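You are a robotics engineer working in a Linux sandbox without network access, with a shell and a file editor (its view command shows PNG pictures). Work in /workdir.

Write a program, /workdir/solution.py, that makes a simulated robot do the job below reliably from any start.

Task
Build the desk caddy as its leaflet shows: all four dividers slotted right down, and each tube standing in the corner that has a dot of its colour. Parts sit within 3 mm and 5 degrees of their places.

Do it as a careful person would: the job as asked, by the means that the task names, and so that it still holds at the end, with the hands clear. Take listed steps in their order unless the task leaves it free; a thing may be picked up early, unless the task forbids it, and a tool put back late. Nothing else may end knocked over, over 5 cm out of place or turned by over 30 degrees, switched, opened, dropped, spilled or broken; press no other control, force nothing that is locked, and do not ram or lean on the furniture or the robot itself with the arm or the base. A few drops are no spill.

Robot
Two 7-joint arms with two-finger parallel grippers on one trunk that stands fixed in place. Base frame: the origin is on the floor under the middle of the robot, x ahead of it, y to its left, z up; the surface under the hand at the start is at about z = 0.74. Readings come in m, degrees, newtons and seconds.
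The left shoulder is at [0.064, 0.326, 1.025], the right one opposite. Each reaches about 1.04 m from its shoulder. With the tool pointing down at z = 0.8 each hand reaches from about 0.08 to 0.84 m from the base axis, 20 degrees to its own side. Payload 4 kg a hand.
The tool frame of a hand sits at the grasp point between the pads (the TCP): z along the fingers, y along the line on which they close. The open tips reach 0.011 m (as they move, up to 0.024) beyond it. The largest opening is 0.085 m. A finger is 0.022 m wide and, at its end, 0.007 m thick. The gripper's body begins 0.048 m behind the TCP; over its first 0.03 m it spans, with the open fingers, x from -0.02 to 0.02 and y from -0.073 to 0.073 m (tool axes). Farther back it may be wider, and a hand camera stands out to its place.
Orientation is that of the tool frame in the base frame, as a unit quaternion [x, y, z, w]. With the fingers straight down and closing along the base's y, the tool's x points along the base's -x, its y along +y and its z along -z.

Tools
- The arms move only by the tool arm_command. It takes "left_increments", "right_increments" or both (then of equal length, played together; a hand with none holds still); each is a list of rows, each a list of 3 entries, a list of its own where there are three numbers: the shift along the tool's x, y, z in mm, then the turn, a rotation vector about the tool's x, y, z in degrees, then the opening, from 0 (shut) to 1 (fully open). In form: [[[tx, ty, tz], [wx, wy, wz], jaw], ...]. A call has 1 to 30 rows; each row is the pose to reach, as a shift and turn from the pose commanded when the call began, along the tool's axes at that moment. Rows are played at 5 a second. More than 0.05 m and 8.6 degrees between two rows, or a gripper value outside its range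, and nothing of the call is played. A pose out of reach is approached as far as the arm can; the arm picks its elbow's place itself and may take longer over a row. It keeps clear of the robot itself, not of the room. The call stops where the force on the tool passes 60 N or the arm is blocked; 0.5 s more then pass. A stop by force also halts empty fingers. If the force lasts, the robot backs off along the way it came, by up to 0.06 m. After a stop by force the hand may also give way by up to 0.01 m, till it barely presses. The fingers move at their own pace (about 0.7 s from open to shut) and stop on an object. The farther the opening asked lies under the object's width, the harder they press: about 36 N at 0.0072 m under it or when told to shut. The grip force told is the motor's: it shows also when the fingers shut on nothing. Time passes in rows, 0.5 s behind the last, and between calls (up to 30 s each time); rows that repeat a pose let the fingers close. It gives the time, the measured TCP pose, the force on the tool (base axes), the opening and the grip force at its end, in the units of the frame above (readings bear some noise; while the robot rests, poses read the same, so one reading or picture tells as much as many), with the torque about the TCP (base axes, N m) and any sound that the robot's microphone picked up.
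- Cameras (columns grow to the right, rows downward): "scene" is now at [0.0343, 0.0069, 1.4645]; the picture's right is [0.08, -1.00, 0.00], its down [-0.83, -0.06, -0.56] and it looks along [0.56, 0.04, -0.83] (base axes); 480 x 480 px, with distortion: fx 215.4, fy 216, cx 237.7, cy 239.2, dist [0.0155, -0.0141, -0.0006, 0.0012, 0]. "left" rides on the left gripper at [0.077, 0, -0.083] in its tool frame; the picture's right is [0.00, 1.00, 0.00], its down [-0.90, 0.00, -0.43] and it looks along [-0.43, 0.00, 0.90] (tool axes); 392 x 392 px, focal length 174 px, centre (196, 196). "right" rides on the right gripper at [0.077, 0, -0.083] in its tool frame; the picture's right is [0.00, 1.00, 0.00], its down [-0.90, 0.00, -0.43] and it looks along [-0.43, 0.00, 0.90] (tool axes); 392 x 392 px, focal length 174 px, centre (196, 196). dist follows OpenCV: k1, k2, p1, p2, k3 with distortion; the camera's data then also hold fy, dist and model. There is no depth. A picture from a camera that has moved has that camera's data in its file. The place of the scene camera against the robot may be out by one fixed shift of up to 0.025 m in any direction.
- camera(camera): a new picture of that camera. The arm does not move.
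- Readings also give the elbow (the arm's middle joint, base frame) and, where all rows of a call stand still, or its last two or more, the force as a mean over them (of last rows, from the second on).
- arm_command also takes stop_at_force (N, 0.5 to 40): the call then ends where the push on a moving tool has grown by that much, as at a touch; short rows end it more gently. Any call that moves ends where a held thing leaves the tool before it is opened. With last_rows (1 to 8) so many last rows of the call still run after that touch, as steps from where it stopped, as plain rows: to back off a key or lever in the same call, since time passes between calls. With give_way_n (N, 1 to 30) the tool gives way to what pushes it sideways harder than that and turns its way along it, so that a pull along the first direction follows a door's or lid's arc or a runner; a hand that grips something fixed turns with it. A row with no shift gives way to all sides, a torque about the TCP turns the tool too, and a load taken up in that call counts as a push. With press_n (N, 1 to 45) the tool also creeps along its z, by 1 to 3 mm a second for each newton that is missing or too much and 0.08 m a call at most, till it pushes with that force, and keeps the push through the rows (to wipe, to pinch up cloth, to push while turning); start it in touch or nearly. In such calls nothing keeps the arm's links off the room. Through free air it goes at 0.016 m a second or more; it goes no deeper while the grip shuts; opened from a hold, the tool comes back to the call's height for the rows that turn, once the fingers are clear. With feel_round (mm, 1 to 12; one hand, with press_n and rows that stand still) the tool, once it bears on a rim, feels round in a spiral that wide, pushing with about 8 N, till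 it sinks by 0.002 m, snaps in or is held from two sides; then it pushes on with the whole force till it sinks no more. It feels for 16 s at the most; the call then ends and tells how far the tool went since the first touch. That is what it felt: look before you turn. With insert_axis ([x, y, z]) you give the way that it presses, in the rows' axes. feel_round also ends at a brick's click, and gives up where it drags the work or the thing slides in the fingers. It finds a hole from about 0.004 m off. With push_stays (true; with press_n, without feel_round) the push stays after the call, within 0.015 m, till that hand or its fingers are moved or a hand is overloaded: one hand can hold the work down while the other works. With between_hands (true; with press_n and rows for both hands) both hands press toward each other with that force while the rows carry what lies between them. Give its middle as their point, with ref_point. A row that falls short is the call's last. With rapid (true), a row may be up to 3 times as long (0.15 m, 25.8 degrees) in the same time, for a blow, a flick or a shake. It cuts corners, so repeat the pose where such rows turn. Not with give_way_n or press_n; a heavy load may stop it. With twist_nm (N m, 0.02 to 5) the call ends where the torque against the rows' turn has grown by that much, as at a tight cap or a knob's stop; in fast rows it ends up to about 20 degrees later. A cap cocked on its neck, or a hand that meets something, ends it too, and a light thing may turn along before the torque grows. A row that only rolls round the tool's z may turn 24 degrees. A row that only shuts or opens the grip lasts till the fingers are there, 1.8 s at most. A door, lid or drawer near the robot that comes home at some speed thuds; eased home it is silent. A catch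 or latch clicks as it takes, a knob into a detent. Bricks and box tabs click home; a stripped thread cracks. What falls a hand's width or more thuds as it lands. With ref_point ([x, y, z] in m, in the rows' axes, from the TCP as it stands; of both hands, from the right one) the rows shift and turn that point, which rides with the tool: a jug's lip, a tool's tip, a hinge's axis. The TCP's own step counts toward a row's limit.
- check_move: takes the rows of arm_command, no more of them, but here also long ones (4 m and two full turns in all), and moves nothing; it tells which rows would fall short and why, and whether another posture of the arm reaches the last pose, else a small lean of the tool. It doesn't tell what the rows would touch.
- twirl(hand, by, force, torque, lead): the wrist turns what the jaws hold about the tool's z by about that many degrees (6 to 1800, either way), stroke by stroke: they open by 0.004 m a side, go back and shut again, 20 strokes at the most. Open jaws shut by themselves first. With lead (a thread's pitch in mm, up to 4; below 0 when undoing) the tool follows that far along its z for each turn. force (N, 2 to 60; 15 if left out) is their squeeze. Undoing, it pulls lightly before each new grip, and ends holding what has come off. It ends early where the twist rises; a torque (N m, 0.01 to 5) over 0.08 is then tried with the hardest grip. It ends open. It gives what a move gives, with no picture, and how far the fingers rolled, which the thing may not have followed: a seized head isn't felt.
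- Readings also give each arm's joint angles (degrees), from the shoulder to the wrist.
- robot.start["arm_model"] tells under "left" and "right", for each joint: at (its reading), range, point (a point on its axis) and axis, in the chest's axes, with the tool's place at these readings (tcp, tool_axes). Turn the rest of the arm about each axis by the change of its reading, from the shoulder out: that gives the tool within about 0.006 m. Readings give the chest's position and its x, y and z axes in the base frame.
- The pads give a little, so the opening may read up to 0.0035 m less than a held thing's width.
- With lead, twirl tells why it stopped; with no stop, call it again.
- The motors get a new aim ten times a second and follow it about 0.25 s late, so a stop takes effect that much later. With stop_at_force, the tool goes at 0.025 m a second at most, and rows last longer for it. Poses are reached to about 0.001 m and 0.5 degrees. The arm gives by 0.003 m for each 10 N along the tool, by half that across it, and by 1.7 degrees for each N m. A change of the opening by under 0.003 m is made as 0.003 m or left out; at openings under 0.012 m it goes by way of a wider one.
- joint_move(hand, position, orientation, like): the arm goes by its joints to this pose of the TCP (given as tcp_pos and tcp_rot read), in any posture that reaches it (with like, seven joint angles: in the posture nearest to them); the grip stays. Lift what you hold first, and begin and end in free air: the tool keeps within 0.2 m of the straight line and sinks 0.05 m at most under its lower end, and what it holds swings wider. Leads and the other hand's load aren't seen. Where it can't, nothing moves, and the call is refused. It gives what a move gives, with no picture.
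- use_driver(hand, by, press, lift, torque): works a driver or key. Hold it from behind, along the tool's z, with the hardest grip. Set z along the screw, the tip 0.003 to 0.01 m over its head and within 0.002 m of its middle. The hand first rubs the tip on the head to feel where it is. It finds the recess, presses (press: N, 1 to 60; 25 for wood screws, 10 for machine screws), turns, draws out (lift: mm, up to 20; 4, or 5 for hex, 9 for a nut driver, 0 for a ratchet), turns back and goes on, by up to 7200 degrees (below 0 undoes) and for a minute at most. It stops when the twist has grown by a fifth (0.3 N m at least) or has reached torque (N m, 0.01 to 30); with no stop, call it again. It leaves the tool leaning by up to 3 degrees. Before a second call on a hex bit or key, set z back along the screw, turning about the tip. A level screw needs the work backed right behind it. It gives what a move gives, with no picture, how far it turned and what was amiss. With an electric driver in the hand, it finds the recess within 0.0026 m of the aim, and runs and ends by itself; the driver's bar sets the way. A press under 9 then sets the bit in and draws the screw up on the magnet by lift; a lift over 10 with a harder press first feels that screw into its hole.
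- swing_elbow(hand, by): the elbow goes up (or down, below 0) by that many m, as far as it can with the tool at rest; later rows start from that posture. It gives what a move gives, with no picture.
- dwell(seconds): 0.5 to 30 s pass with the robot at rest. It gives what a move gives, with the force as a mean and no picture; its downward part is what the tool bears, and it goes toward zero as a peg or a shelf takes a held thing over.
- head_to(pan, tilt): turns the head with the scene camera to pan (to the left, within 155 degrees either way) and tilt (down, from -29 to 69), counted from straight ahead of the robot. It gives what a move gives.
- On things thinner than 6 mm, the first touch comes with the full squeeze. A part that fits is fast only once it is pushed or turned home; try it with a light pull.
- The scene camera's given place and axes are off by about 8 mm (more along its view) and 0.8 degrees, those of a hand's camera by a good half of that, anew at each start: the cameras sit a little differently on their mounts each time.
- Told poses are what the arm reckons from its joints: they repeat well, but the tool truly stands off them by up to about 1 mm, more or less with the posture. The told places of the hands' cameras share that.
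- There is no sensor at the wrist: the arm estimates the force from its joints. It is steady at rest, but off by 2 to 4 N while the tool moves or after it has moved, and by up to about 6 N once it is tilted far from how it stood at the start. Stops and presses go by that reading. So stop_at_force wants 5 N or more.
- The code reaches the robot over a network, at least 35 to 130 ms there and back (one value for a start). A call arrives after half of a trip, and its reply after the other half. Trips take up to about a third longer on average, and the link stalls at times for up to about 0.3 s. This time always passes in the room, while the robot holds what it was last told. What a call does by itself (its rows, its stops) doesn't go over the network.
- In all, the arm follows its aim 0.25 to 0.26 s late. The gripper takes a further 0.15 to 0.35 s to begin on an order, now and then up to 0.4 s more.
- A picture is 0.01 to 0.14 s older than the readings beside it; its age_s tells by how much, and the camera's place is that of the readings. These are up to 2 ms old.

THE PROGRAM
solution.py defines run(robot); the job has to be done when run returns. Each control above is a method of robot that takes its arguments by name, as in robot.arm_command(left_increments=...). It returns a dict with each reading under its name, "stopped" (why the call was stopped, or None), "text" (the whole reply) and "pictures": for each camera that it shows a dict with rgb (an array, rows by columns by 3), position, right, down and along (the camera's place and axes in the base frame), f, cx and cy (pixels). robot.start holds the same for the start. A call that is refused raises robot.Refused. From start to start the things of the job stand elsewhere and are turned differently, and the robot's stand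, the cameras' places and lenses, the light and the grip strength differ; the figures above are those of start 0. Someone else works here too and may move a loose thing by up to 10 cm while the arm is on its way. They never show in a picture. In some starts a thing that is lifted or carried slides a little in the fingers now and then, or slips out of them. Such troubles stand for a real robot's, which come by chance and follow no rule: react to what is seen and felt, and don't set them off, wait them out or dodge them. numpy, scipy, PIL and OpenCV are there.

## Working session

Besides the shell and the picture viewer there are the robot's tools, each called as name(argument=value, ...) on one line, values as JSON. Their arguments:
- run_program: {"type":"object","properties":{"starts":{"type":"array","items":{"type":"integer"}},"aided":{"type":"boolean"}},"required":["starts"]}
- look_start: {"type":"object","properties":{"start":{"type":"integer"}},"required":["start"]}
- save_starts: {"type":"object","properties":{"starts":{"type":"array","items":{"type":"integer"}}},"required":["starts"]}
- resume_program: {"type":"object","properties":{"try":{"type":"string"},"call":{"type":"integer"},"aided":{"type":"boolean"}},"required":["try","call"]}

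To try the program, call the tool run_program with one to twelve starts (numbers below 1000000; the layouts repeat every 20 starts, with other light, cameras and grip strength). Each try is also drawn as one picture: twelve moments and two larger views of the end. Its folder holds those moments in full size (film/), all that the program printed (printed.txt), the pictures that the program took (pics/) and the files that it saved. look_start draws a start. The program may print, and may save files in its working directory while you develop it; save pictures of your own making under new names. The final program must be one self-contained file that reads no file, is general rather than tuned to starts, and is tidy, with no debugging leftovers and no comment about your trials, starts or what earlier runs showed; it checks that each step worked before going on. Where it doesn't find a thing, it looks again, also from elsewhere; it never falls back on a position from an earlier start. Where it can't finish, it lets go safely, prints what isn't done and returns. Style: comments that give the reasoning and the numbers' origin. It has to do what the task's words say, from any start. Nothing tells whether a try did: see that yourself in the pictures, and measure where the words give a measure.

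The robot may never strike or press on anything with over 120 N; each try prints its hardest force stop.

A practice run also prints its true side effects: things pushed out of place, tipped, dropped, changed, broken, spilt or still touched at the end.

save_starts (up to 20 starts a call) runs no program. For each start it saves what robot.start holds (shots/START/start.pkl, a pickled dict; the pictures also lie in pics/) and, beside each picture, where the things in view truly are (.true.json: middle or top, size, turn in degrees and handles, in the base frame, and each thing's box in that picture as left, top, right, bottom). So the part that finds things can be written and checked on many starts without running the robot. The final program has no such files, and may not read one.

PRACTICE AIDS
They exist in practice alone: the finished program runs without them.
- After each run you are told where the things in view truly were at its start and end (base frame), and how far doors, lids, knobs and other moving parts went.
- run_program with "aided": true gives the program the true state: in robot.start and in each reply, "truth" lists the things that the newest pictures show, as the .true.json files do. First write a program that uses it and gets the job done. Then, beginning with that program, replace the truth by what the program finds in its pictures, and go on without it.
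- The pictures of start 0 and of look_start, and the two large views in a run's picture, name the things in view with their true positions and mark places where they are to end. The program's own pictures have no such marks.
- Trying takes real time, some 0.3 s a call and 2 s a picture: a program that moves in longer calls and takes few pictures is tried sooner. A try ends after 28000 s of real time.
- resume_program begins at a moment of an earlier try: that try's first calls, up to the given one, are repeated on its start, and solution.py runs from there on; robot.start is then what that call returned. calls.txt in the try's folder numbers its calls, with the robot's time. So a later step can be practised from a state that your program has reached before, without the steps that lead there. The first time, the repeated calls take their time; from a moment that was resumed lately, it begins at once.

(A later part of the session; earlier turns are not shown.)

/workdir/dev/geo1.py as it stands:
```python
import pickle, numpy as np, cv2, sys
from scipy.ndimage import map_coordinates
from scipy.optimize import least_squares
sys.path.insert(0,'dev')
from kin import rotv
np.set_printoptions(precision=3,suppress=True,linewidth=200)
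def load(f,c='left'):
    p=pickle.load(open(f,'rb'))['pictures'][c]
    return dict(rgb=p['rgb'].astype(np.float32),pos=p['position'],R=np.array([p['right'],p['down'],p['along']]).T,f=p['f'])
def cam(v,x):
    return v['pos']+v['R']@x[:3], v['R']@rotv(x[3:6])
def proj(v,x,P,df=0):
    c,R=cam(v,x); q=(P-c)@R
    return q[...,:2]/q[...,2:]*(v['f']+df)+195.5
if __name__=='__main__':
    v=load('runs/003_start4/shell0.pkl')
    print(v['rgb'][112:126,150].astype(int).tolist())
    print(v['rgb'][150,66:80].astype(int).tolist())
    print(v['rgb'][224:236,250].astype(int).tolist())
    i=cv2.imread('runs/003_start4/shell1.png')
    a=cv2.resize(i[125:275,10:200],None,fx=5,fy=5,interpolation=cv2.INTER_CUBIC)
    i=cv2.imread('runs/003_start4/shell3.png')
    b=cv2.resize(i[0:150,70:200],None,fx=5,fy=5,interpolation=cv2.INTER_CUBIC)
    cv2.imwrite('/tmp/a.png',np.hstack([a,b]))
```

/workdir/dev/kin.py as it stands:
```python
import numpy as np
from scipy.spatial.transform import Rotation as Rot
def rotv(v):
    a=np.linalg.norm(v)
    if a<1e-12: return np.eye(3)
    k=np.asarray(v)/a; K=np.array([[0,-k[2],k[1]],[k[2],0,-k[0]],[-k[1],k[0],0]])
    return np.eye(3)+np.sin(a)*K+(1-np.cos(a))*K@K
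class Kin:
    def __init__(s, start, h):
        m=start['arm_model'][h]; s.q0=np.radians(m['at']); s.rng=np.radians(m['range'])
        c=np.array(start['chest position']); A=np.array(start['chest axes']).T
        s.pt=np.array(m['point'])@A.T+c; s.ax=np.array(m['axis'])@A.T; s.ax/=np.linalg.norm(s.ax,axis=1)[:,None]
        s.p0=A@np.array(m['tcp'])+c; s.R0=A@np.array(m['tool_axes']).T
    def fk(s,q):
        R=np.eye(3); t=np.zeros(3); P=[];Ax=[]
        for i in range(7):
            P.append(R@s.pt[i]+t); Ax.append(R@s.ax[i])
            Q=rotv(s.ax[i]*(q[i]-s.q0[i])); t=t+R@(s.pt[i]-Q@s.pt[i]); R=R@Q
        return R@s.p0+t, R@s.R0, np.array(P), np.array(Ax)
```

```bash
cd /workdir && ls -la . dev runs && cat dev/m1.py
```

```text
.:
total 40
drwxr-xr-x  7 agent agent 4096 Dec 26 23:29 .
drwxr-xr-x 22 root  root  4096 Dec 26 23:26 ..
drwxr-xr-x  2 agent agent 4096 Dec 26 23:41 dev
drwxr-xr-x  2 agent agent 4096 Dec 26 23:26 pics
drwxr-xr-x 25 agent agent 4096 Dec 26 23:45 runs
drwxr-xr-x 22 agent agent 4096 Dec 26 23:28 shots
-rw-r--r--  1 agent agent 8636 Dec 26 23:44 solution.py
drwxr-xr-x  3 agent agent 4096 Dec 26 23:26 start0

dev:
total 48
drwxr-xr-x 2 agent agent 4096 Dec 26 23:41 .
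drwxr-xr-x 7 agent agent 4096 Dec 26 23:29 ..
-rw-r--r-- 1 agent agent 8636 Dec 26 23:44 aided1.py
-rw-r--r-- 1 agent agent  661 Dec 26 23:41 anom.py
-rw-r--r-- 1 agent agent 1736 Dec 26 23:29 base.py
-rw-r--r-- 1 agent agent 1114 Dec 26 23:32 geo1.py
-rw-r--r-- 1 agent agent 3227 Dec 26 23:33 geo2.py
-rw-r--r-- 1 agent agent  950 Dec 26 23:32 kin.py
-rw-r--r-- 1 agent agent 3769 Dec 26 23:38 m1.py
-rw-r--r-- 1 agent agent  536 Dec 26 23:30 mont.py

runs:
total 100
drwxr-xr-x 25 agent agent 4096 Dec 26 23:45 .
drwxr-xr-x  7 agent agent 4096 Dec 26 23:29 ..
drwxr-xr-x  3 agent agent 4096 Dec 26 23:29 002_start2
drwxr-xr-x  4 agent agent 4096 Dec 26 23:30 003_start4
drwxr-xr-x  4 agent agent 4096 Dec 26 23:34 004_start4
drwxr-xr-x  4 agent agent 4096 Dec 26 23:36 005_start4
drwxr-xr-x  4 agent agent 4096 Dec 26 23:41 006_start11
drwxr-xr-x  4 agent agent 4096 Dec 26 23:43 007_start0
drwxr-xr-x  4 agent agent 4096 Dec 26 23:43 007_start1
drwxr-xr-x  4 agent agent 4096 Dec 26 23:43 007_start2
drwxr-xr-x  4 agent agent 4096 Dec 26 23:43 007_start3
drwxr-xr-x  4 agent agent 4096 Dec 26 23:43 007_start4
drwxr-xr-x  4 agent agent 4096 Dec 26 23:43 007_start5
drwxr-xr-x  4 agent agent 4096 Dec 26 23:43 007_start6
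drwxr-xr-x  4 agent agent 4096 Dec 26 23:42 007_start7
drwxr-xr-x  4 agent agent 4096 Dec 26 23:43 007_start8
drwxr-xr-x  4 agent agent 4096 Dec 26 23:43 007_start9
drwxr-xr-x  4 agent agent 4096 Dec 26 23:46 008_start12
drwxr-xr-x  4 agent agent 4096 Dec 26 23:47 008_start13
drwxr-xr-x  4 agent agent 4096 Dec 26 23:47 008_start14
drwxr-xr-x  4 agent agent 4096 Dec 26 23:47 008_start17
drwxr-xr-x  4 agent agent 4096 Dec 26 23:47 008_start24
drwxr-xr-x  4 agent agent 4096 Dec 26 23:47 008_start27
drwxr-xr-x  4 agent agent 4096 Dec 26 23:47 008_start4
drwxr-xr-x  4 agent agent 4096 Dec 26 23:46 008_start7
import numpy as np, cv2, pickle
from scipy.spatial.transform import Rotation as Rot
UP = np.array([0., 0., 1.])
def turn(v): return Rot.from_rotvec(v).as_matrix()
def rot_z(d):
    c, s = np.cos(np.radians(d)), np.sin(np.radians(d)); return np.array([[c,-s,0],[s,c,0],[0,0,1.]])
def rot_y(d):
    c, s = np.cos(np.radians(d)), np.sin(np.radians(d)); return np.array([[c,0,s],[0,1.,0],[-s,0,c]])
def wrap(a): return (a+180)%360-180
def unit(v): return v/np.linalg.norm(v)
def tool_axes(heading, lean=0): return rot_z(heading) @ rot_y(lean) @ np.diag([1.,-1,-1])
def heading_lean(R):
    h = np.degrees(np.arctan2(R[0,1], -R[1,1])); z = rot_z(-h) @ R[:,2]
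    return h, np.degrees(np.arctan2(-z[0], -z[2]))
def signed(a,b,n): return np.degrees(np.arctan2(np.cross(a,b)@n, a@b))
class Arm:
    def __init__(s, rig, name):
        s.rig=rig; s.name=name; s.side=1 if name=='left' else -1
        s.shoulder=np.array([0.06,0.335*s.side,1.025]); s.aim=s.pose; s.jaw=1.0
    @property
    def pose(s):
        r=s.rig.now; return np.array(r[s.name+'_tcp_pos']), Rot.from_quat(r[s.name+'_tcp_rot']).as_matrix()
    @property
    def width(s): return s.rig.now[s.name+'_grip_width']
    def posture(s,p,R):
        a,b=0.4208,0.3143
        v=p-0.3095*R[:,2]-s.shoulder; d=np.linalg.norm(v)
        if not 0.27<d<0.722: return None
        e=v/d; up=unit(UP-e*e[2]); k=(a*a-b*b+d*d)/(2*d)
        u=(k*e+np.sqrt(a*a-k*k)*up)/a; f=(v-a*u)/b
        n4=unit(np.cross(u,f)); n6=unit(np.cross(f,R[:,2]))
        az=np.arctan2(v[1],v[0])
        return np.array([-s.side*np.degrees(az), signed(UP,u,n4), 0, signed(u,f,n4), s.side*signed(n4,n6,f), signed(f,R[:,2],n6), s.side*signed(n6,-R[:,1],R[:,2])])
    def rows(s,poses):
        p0,R0=s.aim
        return [[(R0.T@(p-p0)*1000).tolist(), Rot.from_matrix(R0.T@R).as_rotvec(degrees=True).tolist(), float(s.jaw)] for p,R in poses]
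    def play(s,poses,**kw):
        for i in range(0,len(poses),30):
            part=poses[i:i+30]
            r=s.rig.now=s.rig.robot.arm_command(**{s.name+'_increments':s.rows(part)},**kw)
            (p,R),(q,Q)=part[-1],s.pose
            w=Rot.from_matrix(Q@R.T).as_rotvec()
            off=r['stopped'] or np.linalg.norm(q-p)>0.002 or np.linalg.norm(w)>0.02
            s.aim=(q,Q) if off else (p+0.3*(q-p),turn(0.3*w)@R)
            if off:
                print('   OFF',s.name,r['stopped'],np.round((q-p)*1000,1),np.round(np.degrees(w),1),r[s.name+'_ft_force'],r[s.name+'_joint angles'])
                return False
        return True
    def line(s,a,p,R,step=0.04):
        p0,R0=a; w=Rot.from_matrix(R@R0.T).as_rotvec()
        n=int(max(1,np.ceil(np.linalg.norm(p-p0)/step),np.ceil(np.degrees(np.linalg.norm(w))/8)))
        return [(p0+(p-p0)*k/n,turn(w*k/n)@R0) for k in range(1,n+1)]
    def move(s,p,R=None,step=0.04,**kw):
        return s.play(s.line(s.aim,np.array(p),s.aim[1] if R is None else R,step),**kw)
    def grip(s,w):
        s.jaw=w/0.085; return s.play([s.aim])
    def swing(s,p,h,l):
        p0,R0=s.aim; h0,l0=heading_lean(R0)
        rad=lambda p: np.degrees(np.arctan2(*(p-s.shoulder)[1::-1]))
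        h0=rad(p0)+wrap(h0-rad(p0)); h=rad(p)+wrap(h-rad(p))
        n=int(max(1,np.ceil(np.linalg.norm(p-p0)/0.04),np.ceil(np.hypot(h-h0,l-l0)/7.5)))
        return s.play([(p0+(p-p0)*k/n,tool_axes(h0+(h-h0)*k/n,l0+(l-l0)*k/n)) for k in range(1,n+1)])
    def joints_to(s,p,R):
        q=s.posture(p,R)
        s.rig.now=s.rig.robot.joint_move(hand=s.name,position=p.tolist(),orientation=Rot.from_matrix(R).as_quat().tolist(),like=q.tolist())
        s.aim=s.pose; print('jm',np.round(q),s.rig.now[s.name+'_joint angles'],s.rig.now['time'])
class Rig:
    def __init__(s,robot):
        s.robot=robot; s.now=robot.start; s.left=Arm(s,'left'); s.right=Arm(s,'right')
```

```bash
cd /workdir && sed -n '1,400p' dev/aided1.py
```

```text
import numpy as np, cv2, pickle
from scipy.spatial.transform import Rotation as Rot
import builtins
def print(*a): builtins.print(*a,file=open('log.txt','a'))
UP = np.array([0., 0., 1.])
def turn(v): return Rot.from_rotvec(v).as_matrix()
def rot_z(d):
    c, s = np.cos(np.radians(d)), np.sin(np.radians(d)); return np.array([[c,-s,0],[s,c,0],[0,0,1.]])
def rot_y(d):
    c, s = np.cos(np.radians(d)), np.sin(np.radians(d)); return np.array([[c,0,s],[0,1.,0],[-s,0,c]])
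def wrap(a): return (a+180)%360-180
def unit(v): return v/np.linalg.norm(v)
def tool_axes(heading, lean=0): return rot_z(heading) @ rot_y(lean) @ np.diag([1.,-1,-1])
def heading_lean(R):
    h = np.degrees(np.arctan2(R[0,1], -R[1,1])); z = rot_z(-h) @ R[:,2]
    return h, np.degrees(np.arctan2(-z[0], -z[2]))
def signed(a,b,n): return np.degrees(np.arctan2(np.cross(a,b)@n, a@b))
class Arm:
    def __init__(s, rig, name):
        s.rig=rig; s.name=name; s.side=1 if name=='left' else -1
        s.shoulder=np.array([0.06,0.335*s.side,1.025]); s.aim=s.pose; s.jaw=1.0
    @property
    def pose(s):
        r=s.rig.now; return np.array(r[s.name+'_tcp_pos']), Rot.from_quat(r[s.name+'_tcp_rot']).as_matrix()
    @property
    def width(s): return s.rig.now[s.name+'_grip_width']
    def posture(s,p,R):
        a,b=0.4208,0.3143
        v=p-0.3095*R[:,2]-s.shoulder; d=np.linalg.norm(v)
        if not 0.27<d<0.722: return None
        e=v/d; up=unit(UP-e*e[2]); k=(a*a-b*b+d*d)/(2*d)
        u=(k*e+np.sqrt(a*a-k*k)*up)/a; f=(v-a*u)/b
        n4=unit(np.cross(u,f)); n6=unit(np.cross(f,R[:,2]))
        az=np.arctan2(v[1],v[0])
        return np.array([-s.side*np.degrees(az), signed(UP,u,n4), 0, signed(u,f,n4), s.side*signed(n4,n6,f), signed(f,R[:,2],n6), s.side*signed(n6,-R[:,1],R[:,2])])
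    def rows(s,poses):
        p0,R0=s.aim
        return [[(R0.T@(p-p0)*1000).tolist(), Rot.from_matrix(R0.T@R).as_rotvec(degrees=True).tolist(), float(s.jaw)] for p,R in poses]
    def play(s,poses,**kw):
        for i in range(0,len(poses),30):
            part=poses[i:i+30]
            r=s.rig.now=s.rig.robot.arm_command(**{s.name+'_increments':s.rows(part)},**kw)
            (p,R),(q,Q)=part[-1],s.pose
            w=Rot.from_matrix(Q@R.T).as_rotvec()
            off=r['stopped'] or np.linalg.norm(q-p)>0.006 or np.linalg.norm(w)>0.03
            s.aim=(q,Q) if off else (p,R)
            if off:
                print('   OFF',s.name,r['stopped'],np.round((q-p)*1000,1),np.round(np.degrees(w),1),r[s.name+'_ft_force'],r[s.name+'_joint angles'])
                return False
        return True
    def line(s,a,p,R,step=0.04):
        p0,R0=a; w=Rot.from_matrix(R@R0.T).as_rotvec()
        n=int(max(1,np.ceil(np.linalg.norm(p-p0)/step),np.ceil(np.degrees(np.linalg.norm(w))/8)))
        return [(p0+(p-p0)*k/n,turn(w*k/n)@R0) for k in range(1,n+1)]
    def move(s,p,R=None,step=0.04,**kw):
        return s.play(s.line(s.aim,np.array(p),s.aim[1] if R is None else R,step),**kw)
    def grip(s,w):
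        s.jaw=w/0.085; return s.play([s.aim])
    def swing(s,p,h,l):
        p0,R0=s.aim; h0,l0=heading_lean(R0)
        rad=lambda p: np.degrees(np.arctan2(*(p-s.shoulder)[1::-1]))
        h0=rad(p0)+wrap(h0-rad(p0)); h=rad(p)+wrap(h-rad(p))
        n=int(max(1,np.ceil(np.linalg.norm(p-p0)/0.04),np.ceil(np.hypot(h-h0,l-l0)/7.5)))
        return s.play([(p0+(p-p0)*k/n,tool_axes(h0+(h-h0)*k/n,l0+(l-l0)*k/n)) for k in range(1,n+1)])
    def joints_to(s,p,R):
        q=s.posture(p,R)
        s.rig.now=s.rig.robot.joint_move(hand=s.name,position=p.tolist(),orientation=Rot.from_matrix(R).as_quat().tolist(),like=q.tolist())
        s.aim=s.pose; print('jm',np.round(q),s.rig.now[s.name+'_joint angles'],s.rig.now['time'])
class Rig:
    def __init__(s,robot):
        s.robot=robot; s.now=robot.start; s.left=Arm(s,'left'); s.right=Arm(s,'right')
def run(robot):
    g=Rig(robot); L,Rr=g.left,g.right
    A=lambda *a: np.array(a,float)
    def things(name,cam=None):
        r=robot.camera(camera=cam) if cam else g.now
        return [t for t in r['truth'] if t['name'].startswith(name)]
    def inhand(arm,name,tag,cam=None):
        p,R=arm.pose; T=things(name,cam)
        if not T: print(tag,'not seen'); return None
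        t=min(T,key=lambda t:np.linalg.norm(t['centre']-p))
        d=R.T@(t['centre']-p)
        snd=[l for l in g.now['text'].split('\n') if 'sound' in l or 'left the' in l]
        print(f"{name[:6]} {tag:6s} t={g.now['time']} inhand",np.round(d*1000),'tilt',t['tilt'],'yaw',t['yaw'],'at',t['centre'],'w',arm.width,g.now[arm.name+'_grasp_force'],snd or '')
        return d if np.linalg.norm(d)<0.09 and arm.width>0.002 else None
    def shell(cam):
        t=things('caddy shell',cam)[0]; return A(*t['centre'][:2],0),t['yaw']+90
    def ok(arm,p,h,l):
        q=arm.posture(p,tool_axes(h,l)); return q is not None and q[3]>25 and 12<q[5]<108 and abs(q[6])<160
    L.joints_to(A(0.42,0.3,1.0),tool_axes(-90)); Rr.joints_to(A(0.40,-0.35,1.0),tool_axes(-90))
    S,sy=shell('scene')
    for k in range(4):
        name='short' if k<3 else 'long'; H=0.041 if k<3 else 0.112
        T=[t for t in things(name,'scene') if abs(t['centre'][1]-S[1])>0.15]
        if not T: print('none'); continue
        T=[t for t in T if t['tilt']<10]
        if not T: continue
        D=A(*min(T,key=lambda t:t['centre'][0])['centre'])
        slot=A(0,(k-1)*0.0484,0) if k<3 else A(0,0,0)
        hp=0 if k<3 else -90
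        for l in (0,-10,-20,-30):
            if ok(L,S+slot+A(0,0,0.82+H),hp,l) and ok(L,A(D[0],D[1],0.82+H),-90,l): break
        print('lean',l)
        R=tool_axes(-90,l); P=D+A(0,0,H/2-(0.0135 if k<3 else 0.03))-0.015*R[:,2]
        L.jaw=0.25; L.swing(A(P[0],P[1],0.93),-90,l); L.move(P+A(0,0,0.035)); inhand(L,name,'above','left'); L.move(P,step=0.01); L.grip(0); inhand(L,name,'grip','left')
        L.move(P+A(0,0,0.025),step=0.005); d=inhand(L,name,'lift1')
        L.move(P+A(0,0,0.06)); d=inhand(L,name,'lift2','left')
        if d is None: L.move(A(*L.aim[0][:2],0.96)); print('LOST',[(t['centre'],t['yaw'],t['tilt']) for t in things(name,'scene')]); continue
        R=tool_axes(hp+sy,l); C=S+rot_z(sy)@slot+A(0,0,0.81+H/2)
        L.swing(C-R@d,hp+sy,l); d=inhand(L,name,'hover','left')
        if d is None: L.move(A(*L.aim[0][:2],0.96)); print('LOST',[(t['centre'],t['yaw'],t['tilt']) for t in things(name,'scene')]); continue
        S,sy=shell(None); R=tool_axes(hp+sy,l); C=S+rot_z(sy)@slot+A(0,0,0.80+H/2)
        L.move(C-R@d,R); L.move(L.aim[0]+C-R@d-L.pose[0],R); inhand(L,name,'low')
        C[2]=0.7525+H/2-0.003
        L.move(C-R@d,R,step=0.002,stop_at_force=10); inhand(L,name,'down','left'); print('   F',g.now['left_ft_force'])
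        L.grip(0.02); L.move(L.aim[0]+A(0,0,0.06)); inhand(L,name,'done','left'); S,sy=shell(None); print('shell',S,sy)
        L.move(A(*L.aim[0][:2],0.93))
    L.swing(A(0.35,0.4,1.0),-90,0)
    for name,H,cx,cy in (('yellow',0.11,1,-1),('blue',0.11,1,1),('purple',0.08,-1,-1),('green',0.08,-1,1)):
        t=things(name,'scene') or things(name,'right')
        if not t or t[0]['tilt']%180>10: print(name,'lying',t); continue
        D=A(*t[0]['centre']); slot=A(0.0242*cx,0.0726*cy,0)
        for l,hp in ((0,0),(-10,0),(-20,0),(-20,20),(-30,20),(-30,40),(-40,40)):
            if ok(Rr,S+slot+A(0,0,0.875+H),hp,l): break
        print('lean',l,hp)
        h=np.degrees(np.arctan2(D[1]+0.335,D[0]-0.06))
        R=tool_axes(h,l); P=D+A(0,0,H/2-(0.018 if H<0.1 else 0.04))-0.008*R[:,2]
        Rr.jaw=0.8; Rr.swing(A(P[0],P[1],0.97),h,l); inhand(Rr,name,'above','right'); Rr.move(P+A(0,0,0.04)); inhand(Rr,name,'above','right'); Rr.move(P,step=0.01); d=inhand(Rr,name,'around','right')
        if d is None or np.linalg.norm(d-R.T@(D-P))>0.005: print('MOVED'); Rr.move(A(P[0],P[1],0.97)); continue
        Rr.grip(0.047); Rr.grip(0.038); inhand(Rr,name,'grip','right')
        Rr.move(P+A(0,0,0.125),step=0.02); d=inhand(Rr,name,'lift','right')
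        if d is None: continue
        R=tool_axes(hp+sy,l); C=S+rot_z(sy)@slot+A(0,0,0.875+H/2)
        Rr.swing(C-R@d,hp+sy,l); d=inhand(Rr,name,'over')
        if d is None: continue
        C[2]=0.81+H/2; Rr.move(C-R@d,R); d=inhand(Rr,name,'hover','right')
        if d is None: continue
        S,sy=shell(None); C=S+rot_z(sy)@slot+A(0,0,0.80+H/2)
        Rr.move(C-R@d,R); C[2]=0.7525+H/2-0.002
        Rr.move(C-R@d,R,step=0.002,stop_at_force=8); inhand(Rr,name,'down','right'); print('   F',g.now['right_ft_force'])
        Rr.grip(0.052); Rr.move(Rr.aim[0]+A(0,0,0.07)); inhand(Rr,name,'done','right'); S,sy=shell(None); print('shell',S,sy)
        Rr.move(A(*Rr.aim[0][:2],0.97))
    Rr.swing(A(0.40,-0.35,1.0),-90,0)
```

```bash
cd /workdir && cat dev/geo2.py; cat dev/mont.py
```

```text
from geo1 import *
V=[load(f'runs/003_start4/{n}.pkl') for n in ['leaf0','shell0','shell1','shell2','shell3']]
def edges(ch,uv,n,reach,sign):
    s=np.arange(-reach-1,reach+1.01,0.25)
    t=np.stack([-n[:,1],n[:,0]],1)
    prof=0
    for k in (-1,0,1):
        q=uv[:,None]+s[None,:,None]*n[:,None]+k*t[:,None]
        prof=prof+map_coordinates(ch,[q[...,1],q[...,0]],order=1,mode='nearest')/3
    g=(prof[:,4:]-prof[:,:-4])*sign; s=s[2:-2]
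    i=np.argmax(g,1); pk=g[np.arange(len(g)),i]
    w=np.clip(g-0.4*pk[:,None],0,None)*(np.abs(s[None]-s[i][:,None])<1.6)
    return (w*s).sum(1)/np.maximum(w.sum(1),1e-9),pk
def model(g):
    L,W,t,dx,dy,dz,dr=g
    P=[];N=[];K=[]
    for off,sg in((0,-1),(t,1)):
        for s in(-1,1):
            for u in np.linspace(-0.09,0.09,40): P.append([s*(W/2-off),u,0]);N.append([s*-sg,0,0]);K.append(0)
            for u in np.linspace(-0.043,0.043,20): P.append([u,s*(L/2-off),0]);N.append([0,s*-sg,0]);K.append(0)
    for k,(sx,sy) in enumerate([(1,1),(1,-1),(-1,1),(-1,-1)]):
        for a in np.linspace(0,2*np.pi,24,endpoint=False):
            P.append([sx*dx+dr*np.cos(a),sy*dy+dr*np.sin(a),-dz]);N.append([np.cos(a),np.sin(a),0]);K.append(k+1)
    return np.array(P),np.array(N),np.array(K)
CH=[(1,-0.7,0.2),(-1,0,1),(0.3,0.4,-1),(-1,0.7,0),(0,-1,1)]
def world(x):
    P,N,K=model(x[10:17]); R=rotv([0,0,x[9]]); return P@R.T+x[6:9],N@R.T,K
x=np.r_[np.zeros(6),0.452,-0.056,0.795,0,0.198,0.101,0.003,0.024,0.072,0.043,0.01,0]
x0=x.copy()
for reach in (7,4,3,2,1.5,1.5):
    obs=[]
    P,N,K=world(x)
    for v in V:
        uv=proj(v,x,P,x[17]); T=np.cross(N,[0,0,1]); t=proj(v,x,P+T*1e-4,x[17])-uv; t/=np.linalg.norm(t,axis=1)[:,None]
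        n=np.stack([-t[:,1],t[:,0]],1); n*=np.sign(((proj(v,x,P+N*1e-4,x[17])-uv)*n).sum(1))[:,None]
        d=np.zeros(len(P));pk=d.copy()
        for k in range(5):
            m=K==k; d[m],pk[m]=edges(v['rgb']@np.array(CH[k],np.float32),uv[m],n[m],reach,-1)
        dark=cv2.dilate((v['rgb'][...,0]<35).astype(np.uint8),np.ones((1,1)))
        ok=(pk>12)&(uv>4).all(1)&(uv<387).all(1)
        obs.append((v,ok,uv+d[:,None]*n,n))
    def res(x):
        P,_,_=world(x)
        r=[((proj(v,x,P[ok],x[17])-q[ok])*n[ok]).sum(1) for v,ok,q,n in obs]
        w=np.r_[[100]*3,[30]*3,0,0,1e5,0,[1e5 if reach>3 else 0]*7,10 if reach>3 else 0.01]
        return np.concatenate(r+[(x-x0)*w])
    s=least_squares(res,x,loss='cauchy',f_scale=max(0.3,reach/4),x_scale=np.r_[[1e-3]*17,1]); x=s.x
    print(reach,np.median(np.abs(s.fun)),x[:3]*1000,np.degrees(x[3:6]),x[6:9]*1000,np.degrees(x[9]),x[10:17]*1000,x[17])
P,_,_=world(x)
for v,ok,q,n in obs:
    r=((proj(v,x,P[ok],x[17])-q[ok])*n[ok]).sum(1); print(ok.sum(),np.median(np.abs(r)))
np.save('/tmp/x4.npy',x)
def ortho(v,z,x0,x1,y0,y1,res):
    X,Y=np.meshgrid(np.arange(x1,x0,-res),np.arange(y1,y0,-res),indexing='ij')
    uv=proj(v,x,np.stack([X+x[6],Y+x[7],np.full_like(X,z)],-1),x[17]).astype(np.float32)
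    return cv2.remap(v['rgb'],uv[...,0],uv[...,1],cv2.INTER_CUBIC)
a=[ortho(V[i],0.795,-0.055,0.055,-0.105,0.105,0.00025) for i in (2,4)]
a=np.vstack(a).clip(0,255).astype(np.uint8)
for y in (-0.048,0,0.048): a[:,int(round((0.105-y)/0.00025))][::4]=255
cv2.imwrite('/tmp/a.png',a[...,::-1])
import sys, cv2, numpy as np
# usage: mont.py out scale cols files...
out=sys.argv[1]; sc=float(sys.argv[2]); n=int(sys.argv[3])
ims=[]
for f in sys.argv[4:]:
    i=cv2.imread(f); i=cv2.resize(i,(int(392*sc),int(392*sc*i.shape[0]/i.shape[1])),interpolation=cv2.INTER_CUBIC)
    cv2.putText(i,'/'.join(f.split('/')[-3:]).replace('runs/','').replace('/pics',''),(2,12),0,0.4,(0,255,255),1); ims.append(i)
while len(ims)%n: ims.append(np.zeros_like(ims[0]))
cv2.imwrite(out,np.vstack([np.hstack(ims[i:i+n]) for i in range(0,len(ims),n)]))
```

View /workdir/start0/pics/000_scene.png

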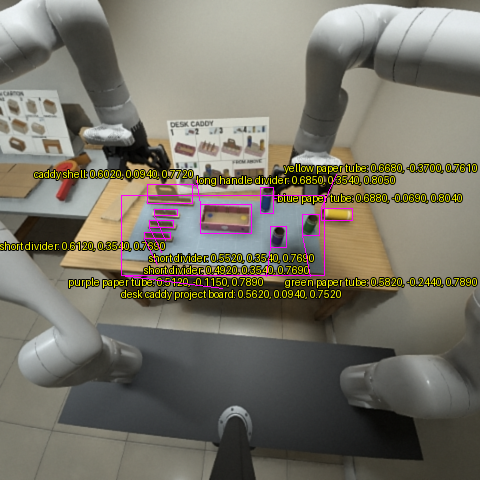

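```bash
cd /workdir && cat dev/geo1.py; ls runs/003_start4 runs/005_start4 shots/0 shots/0/pics; python3 dev/mont.py /tmp/a.png 1.2 4 runs/003_start4/{leaf0,shell0,shell1,shell2,div0,div1,div2,tubes0}.png; cat shots/0/pics/*scene.true.json | head -c 3000
```

```text
import pickle, numpy as np, cv2, sys
from scipy.ndimage import map_coordinates
from scipy.optimize import least_squares
sys.path.insert(0,'dev')
from kin import rotv
np.set_printoptions(precision=3,suppress=True,linewidth=200)
def load(f,c='left'):
    p=pickle.load(open(f,'rb'))['pictures'][c]
    return dict(rgb=p['rgb'].astype(np.float32),pos=p['position'],R=np.array([p['right'],p['down'],p['along']]).T,f=p['f'])
def cam(v,x):
    return v['pos']+v['R']@x[:3], v['R']@rotv(x[3:6])
def proj(v,x,P,df=0):
    c,R=cam(v,x); q=(P-c)@R
    return q[...,:2]/q[...,2:]*(v['f']+df)+195.5
if __name__=='__main__':
    v=load('runs/003_start4/shell0.pkl')
    print(v['rgb'][112:126,150].astype(int).tolist())
    print(v['rgb'][150,66:80].astype(int).tolist())
    print(v['rgb'][224:236,250].astype(int).tolist())
    i=cv2.imread('runs/003_start4/shell1.png')
    a=cv2.resize(i[125:275,10:200],None,fx=5,fy=5,interpolation=cv2.INTER_CUBIC)
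    i=cv2.imread('runs/003_start4/shell3.png')
    b=cv2.resize(i[0:150,70:200],None,fx=5,fy=5,interpolation=cv2.INTER_CUBIC)
    cv2.imwrite('/tmp/a.png',np.hstack([a,b]))
runs/003_start4:
calls.txt
div0.pkl
div0.png
div1.pkl
div1.png
div2.pkl
div2.png
div3.pkl
div3.png
div4.pkl
div4.png
film
film.png
leaf0.pkl
leaf0.png
leaf1.pkl
leaf1.png
leaf2.pkl
leaf2.png
leaf3.pkl
leaf3.png
pics
printed.txt
shell0.pkl
shell0.png
shell1.pkl
shell1.png
shell2.pkl
shell2.png
shell3.pkl
shell3.png
solution.py
tubes0.pkl
tubes0.png

runs/005_start4:
a0.pkl
a0.png
a1.pkl
a1.png
a2.pkl
a2.png
a3.pkl
a3.png
a4.pkl
a4.png
a5.pkl
a5.png
a6.pkl
a6.png
a7.pkl
a7.png
a8.pkl
a8.png
calls.txt
film
film.png
pics
printed.txt
solution.py

shots/0:
pics
start.pkl

shots/0/pics:
000_left.json
000_left.png
000_left.true.json
000_right.json
000_right.png
000_right.true.json
000_scene.json
000_scene.png
000_scene.true.json
{"time_s": 0.0, "things": [{"name": "short divider", "centre": [0.612, 0.354, 0.769], "size": [0.092, 0.003, 0.041], "yaw": -90.0, "tilt": 0, "foot_top_z": [0.749, 0.79], "box": [154, 209, 177, 215]}, {"name": "short divider", "centre": [0.552, 0.354, 0.769], "size": [0.092, 0.003, 0.041], "yaw": -90.0, "tilt": 0, "foot_top_z": [0.749, 0.79], "box": [149, 220, 173, 227]}, {"name": "short divider", "centre": [0.492, 0.354, 0.769], "size": [0.092, 0.003, 0.041], "yaw": -90.0, "tilt": 0, "foot_top_z": [0.749, 0.79], "box": [144, 232, 170, 238]}, {"name": "long handle divider", "centre": [0.685, 0.354, 0.805], "size": [0.189, 0.003, 0.112], "yaw": -90.0, "tilt": 2, "foot_top_z": [0.749, 0.861], "box": [147, 184, 192, 203]}, {"name": "blue paper tube", "centre": [0.688, -0.069, 0.804], "size": [0.042, 0.042, 0.11], "yaw": 122.0, "tilt": 0, "foot_top_z": [0.749, 0.859], "box": [260, 187, 273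, 213]}, {"name": "yellow paper tube", "centre": [0.668, -0.37, 0.761], "size": [0.042, 0.042, 0.11], "yaw": -3.0, "tilt": 90, "foot_top_z": [0.734, 0.789], "box": [321, 208, 352, 220]}, {"name": "green paper tube", "centre": [0.582, -0.244, 0.789], "size": [0.042, 0.042, 0.08], "yaw": -132.0, "tilt": 0, "foot_top_z": [0.749, 0.829], "box": [302, 214, 319, 235]}, {"name": "purple paper tube", "centre": [0.512, -0.115, 0.789], "size": [0.042, 0.042, 0.08], "yaw": 24.0, "tilt": 0, "foot_top_z": [0.749, 0.829], "box": [270, 226, 286, 247]}, {"name": "desk caddy project board", "centre": [0.562, 0.094, 0.752], "size": [0.76, 0.34, 0.025], "yaw": -90.0, "tilt": 0, "foot_top_z": [0.74, 0.765], "box": [121, 195, 324, 275]}, {"name": "caddy shell", "centre": [0.602, 0.094, 0.772], "size": [0.198, 0.101, 0.046], "yaw": -90.0, "tilt": 0, "foot_top_z": [0.749, 0.795], "box": [200, 204, 251, 233]}]}
```

View /tmp/a.png

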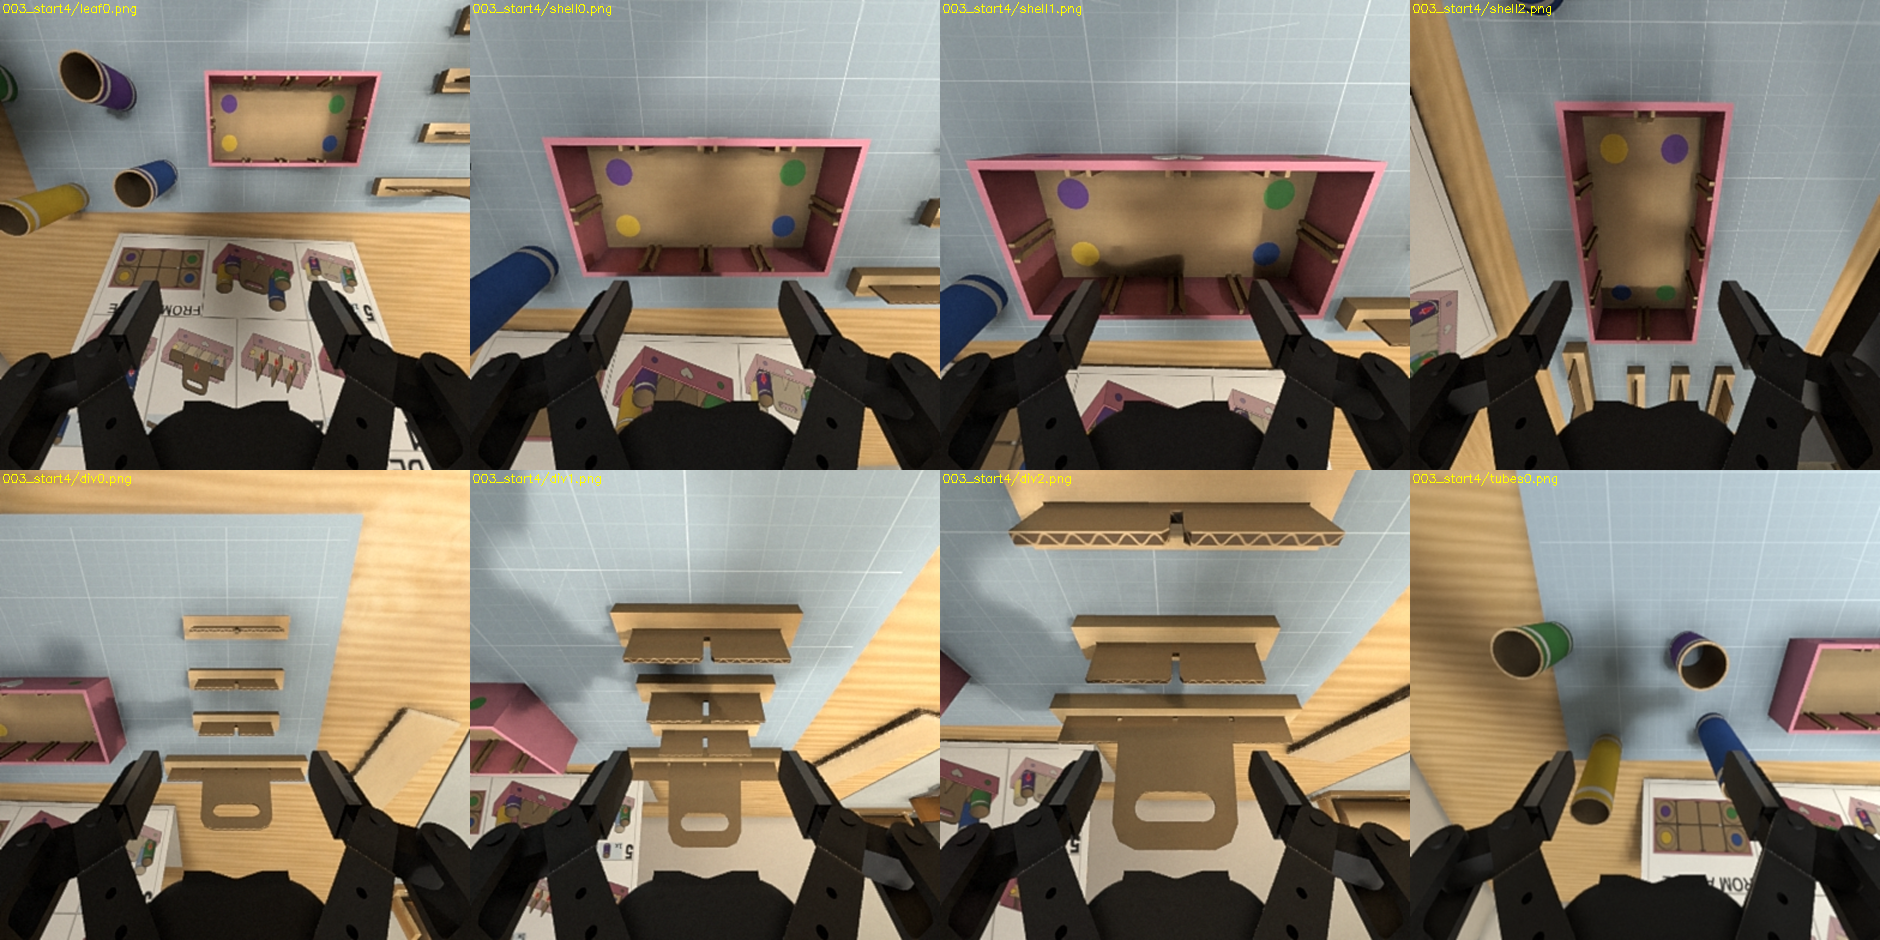

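```bash
cd /workdir && python3 dev/mont.py /tmp/a.png 1.0 5 runs/005_start4/a{0,1,2,3,4,5,6,7,8}.png runs/004_start4/a3.png; ls runs/007_start0/pics | head -100 | tr '\n' ' '; cat runs/007_start0/log.txt | head -40
```

```text
000_left.json 000_left.png 000_right.json 000_right.png 000_scene.json 000_scene.png 005_scene.json 005_scene.png 006_scene.json 006_scene.png 009_left.json 009_left.png 013_left.json 013_left.png 016_left.json 016_left.png 019_left.json 019_left.png 023_left.json 023_left.png 026_left.json 026_left.png 028_scene.json 028_scene.png 031_left.json 031_left.png 035_left.json 035_left.png 039_left.json 039_left.png 041_left.json 041_left.png 045_left.json 045_left.png 048_left.json 048_left.png 050_scene.json 050_scene.png 053_left.json 053_left.png 057_left.json 057_left.png 060_left.json 060_left.png 063_left.json 063_left.png 067_left.json 067_left.png 070_left.json 070_left.png 072_scene.json 072_scene.png 075_left.json 075_left.png 079_left.json 079_left.png 082_left.json 082_left.png 085_left.json 085_left.png 089_left.json 089_left.png 092_left.json 092_left.png 096_scene.json 096_scene.png 097_scene.json 097_scene.png 099_right.json 099_right.png 101_right.json 101_right.png 104_right.json 104_right.png 106_right.json 106_right.png 108_right.json 108_right.png 112_right.json 112_right.png 116_right.json 116_right.png 119_right.json 119_right.png 121_scene.json 121_scene.png 123_right.json 123_right.png 125_right.json 125_right.png 127_right.json 127_right.png 130_right.json 130_right.png 132_right.json 132_right.png 135_right.json 135_right.png 139_right.json 139_right.png jm [  6.  10.   0. 104.   0.  66.  84.] [4.6, 10.2, 0.3, 104.1, -0.3, 65.6, 85.7] 6.6
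jm [ -3.   8.   0. 107.  -0.  65. -87.] [0.7, 7.4, 4.7, 107.5, -0.6, 65.1, -85.5] 18.6
lean 0
short above  t=21.5 inhand [ 0. -0. 61.] tilt 0 yaw -90.0 at [0.492, 0.354, 0.769] w 0.0216 0.2 
short grip   t=24.6 inhand [ 0.  1. 26.] tilt 0 yaw -90.0 at [0.491, 0.354, 0.77] w 0.0032 31.8 
short lift1  t=26.5 inhand [ 0.  0. 26.] tilt 0 yaw -90.0 at [0.492, 0.354, 0.794] w 0.0032 31.6 
short lift2  t=27.4 inhand [-0.  1. 27.] tilt 0 yaw -90.0 at [0.492, 0.354, 0.829] w 0.0032 31.1 
short hover  t=30.3 inhand [-1.  1. 26.] tilt 0 yaw 0.0 at [0.601, 0.046, 0.83] w 0.0032 32.1 
short low    t=31.1 inhand [-1.  1. 26.] tilt 0 yaw 0.0 at [0.602, 0.046, 0.821] w 0.0032 31.1 
short down   t=36.9 inhand [-1.  1. 27.] tilt 0 yaw 0.0 at [0.602, 0.046, 0.773] w 0.0032 31.6 
   F [1.7, 1.2, 7.5]
short done   t=39.4 inhand [-0.  1. 84.] tilt 0 yaw 0.0 at [0.602, 0.046, 0.773] w 0.02 0.0 
shell [0.602 0.095 0.   ] 0.0
lean 0
short above  t=46.2 inhand [ 1. -0. 61.] tilt 0 yaw -90.0 at [0.552, 0.354, 0.769] w 0.02 0.0 
short grip   t=48.7 inhand [ 1.  1. 27.] tilt 0 yaw -90.0 at [0.552, 0.354, 0.769] w 0.0032 31.3 
short lift1  t=50.7 inhand [ 1.  0. 26.] tilt 0 yaw -90.0 at [0.552, 0.354, 0.795] w 0.0032 31.5 
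short lift2  t=52.2 inhand [ 0.  0. 26.] tilt 0 yaw -90.0 at [0.552, 0.354, 0.829] w 0.0032 32.3 
short hover  t=55.3 inhand [-0.  0. 26.] tilt 0 yaw 0.0 at [0.601, 0.095, 0.83] w 0.0032 31.7 
short low    t=56.1 inhand [ 0.  0. 26.] tilt 0 yaw 0.0 at [0.602, 0.095, 0.819] w 0.0032 31.7 
short down   t=61.8 inhand [-0. -0. 27.] tilt 0 yaw 0.0 at [0.602, 0.095, 0.773] w 0.0032 31.9 
   F [-2.8, 1.2, 8.9]
short done   t=64.5 inhand [ 1.  1. 83.] tilt 0 yaw 0.0 at [0.602, 0.095, 0.773] w 0.02 0.0 
shell [0.602 0.095 0.   ] 0.0
lean 0
short above  t=69.7 inhand [ 0. -0. 60.] tilt 0 yaw -90.0 at [0.612, 0.354, 0.769] w 0.02 0.0 
short grip   t=72.5 inhand [-0.  1. 25.] tilt 0 yaw -90.0 at [0.611, 0.354, 0.77] w 0.0032 31.6 
short lift1  t=74.3 inhand [-0.  0. 25.] tilt 0 yaw -90.0 at [0.612, 0.354, 0.795] w 0.0032 31.3 
short lift2  t=75.2 inhand [-0.  1. 25.] tilt 0 yaw -90.0 at [0.611, 0.354, 0.83] w 0.0032 31.6 
short hover  t=78.2 inhand [-1.  1. 25.] tilt 0 yaw 0.0 at [0.601, 0.144, 0.83] w 0.0032 32.0 
short low    t=79.0 inhand [-1.  0. 25.] tilt 0 yaw 0.0 at [0.601, 0.144, 0.82] w 0.0032 31.9 
short down   t=84.7 inhand [-1.  0. 26.] tilt 0 yaw 0.0 at [0.602, 0.144, 0.773] w 0.0032 32.1 
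   F [-1.6, 2.2, 8.3]
short done   t=87.3 inhand [-0.  0. 82.] tilt 0 yaw 0.0 at [0.602, 0.144, 0.773] w 0.02 0.0 
shell [0.602 0.096 0.   ] 0.0
lean 0
long above  t=93.2 inhand [-1.  0. 97.] tilt 2 yaw -90.0 at [0.685, 0.354, 0.805] w 0.02 0.0 
long grip   t=96.0 inhand [-1. -0. 61.] tilt 1 yaw -90.0 at [0.686, 0.354, 0.805] w 0.0032 31.1 
long lift1  t=97.8 inhand [-1.  0. 62.] tilt 0 yaw -90.0 at [0.685, 0.354, 0.83] w 0.0032 30.7 
long lift2  t=98.5 inhand [-1.  0. 61.] tilt 0 yaw -90.0 at [0.685, 0.354, 0.866] w 0.0032 30.2 
```

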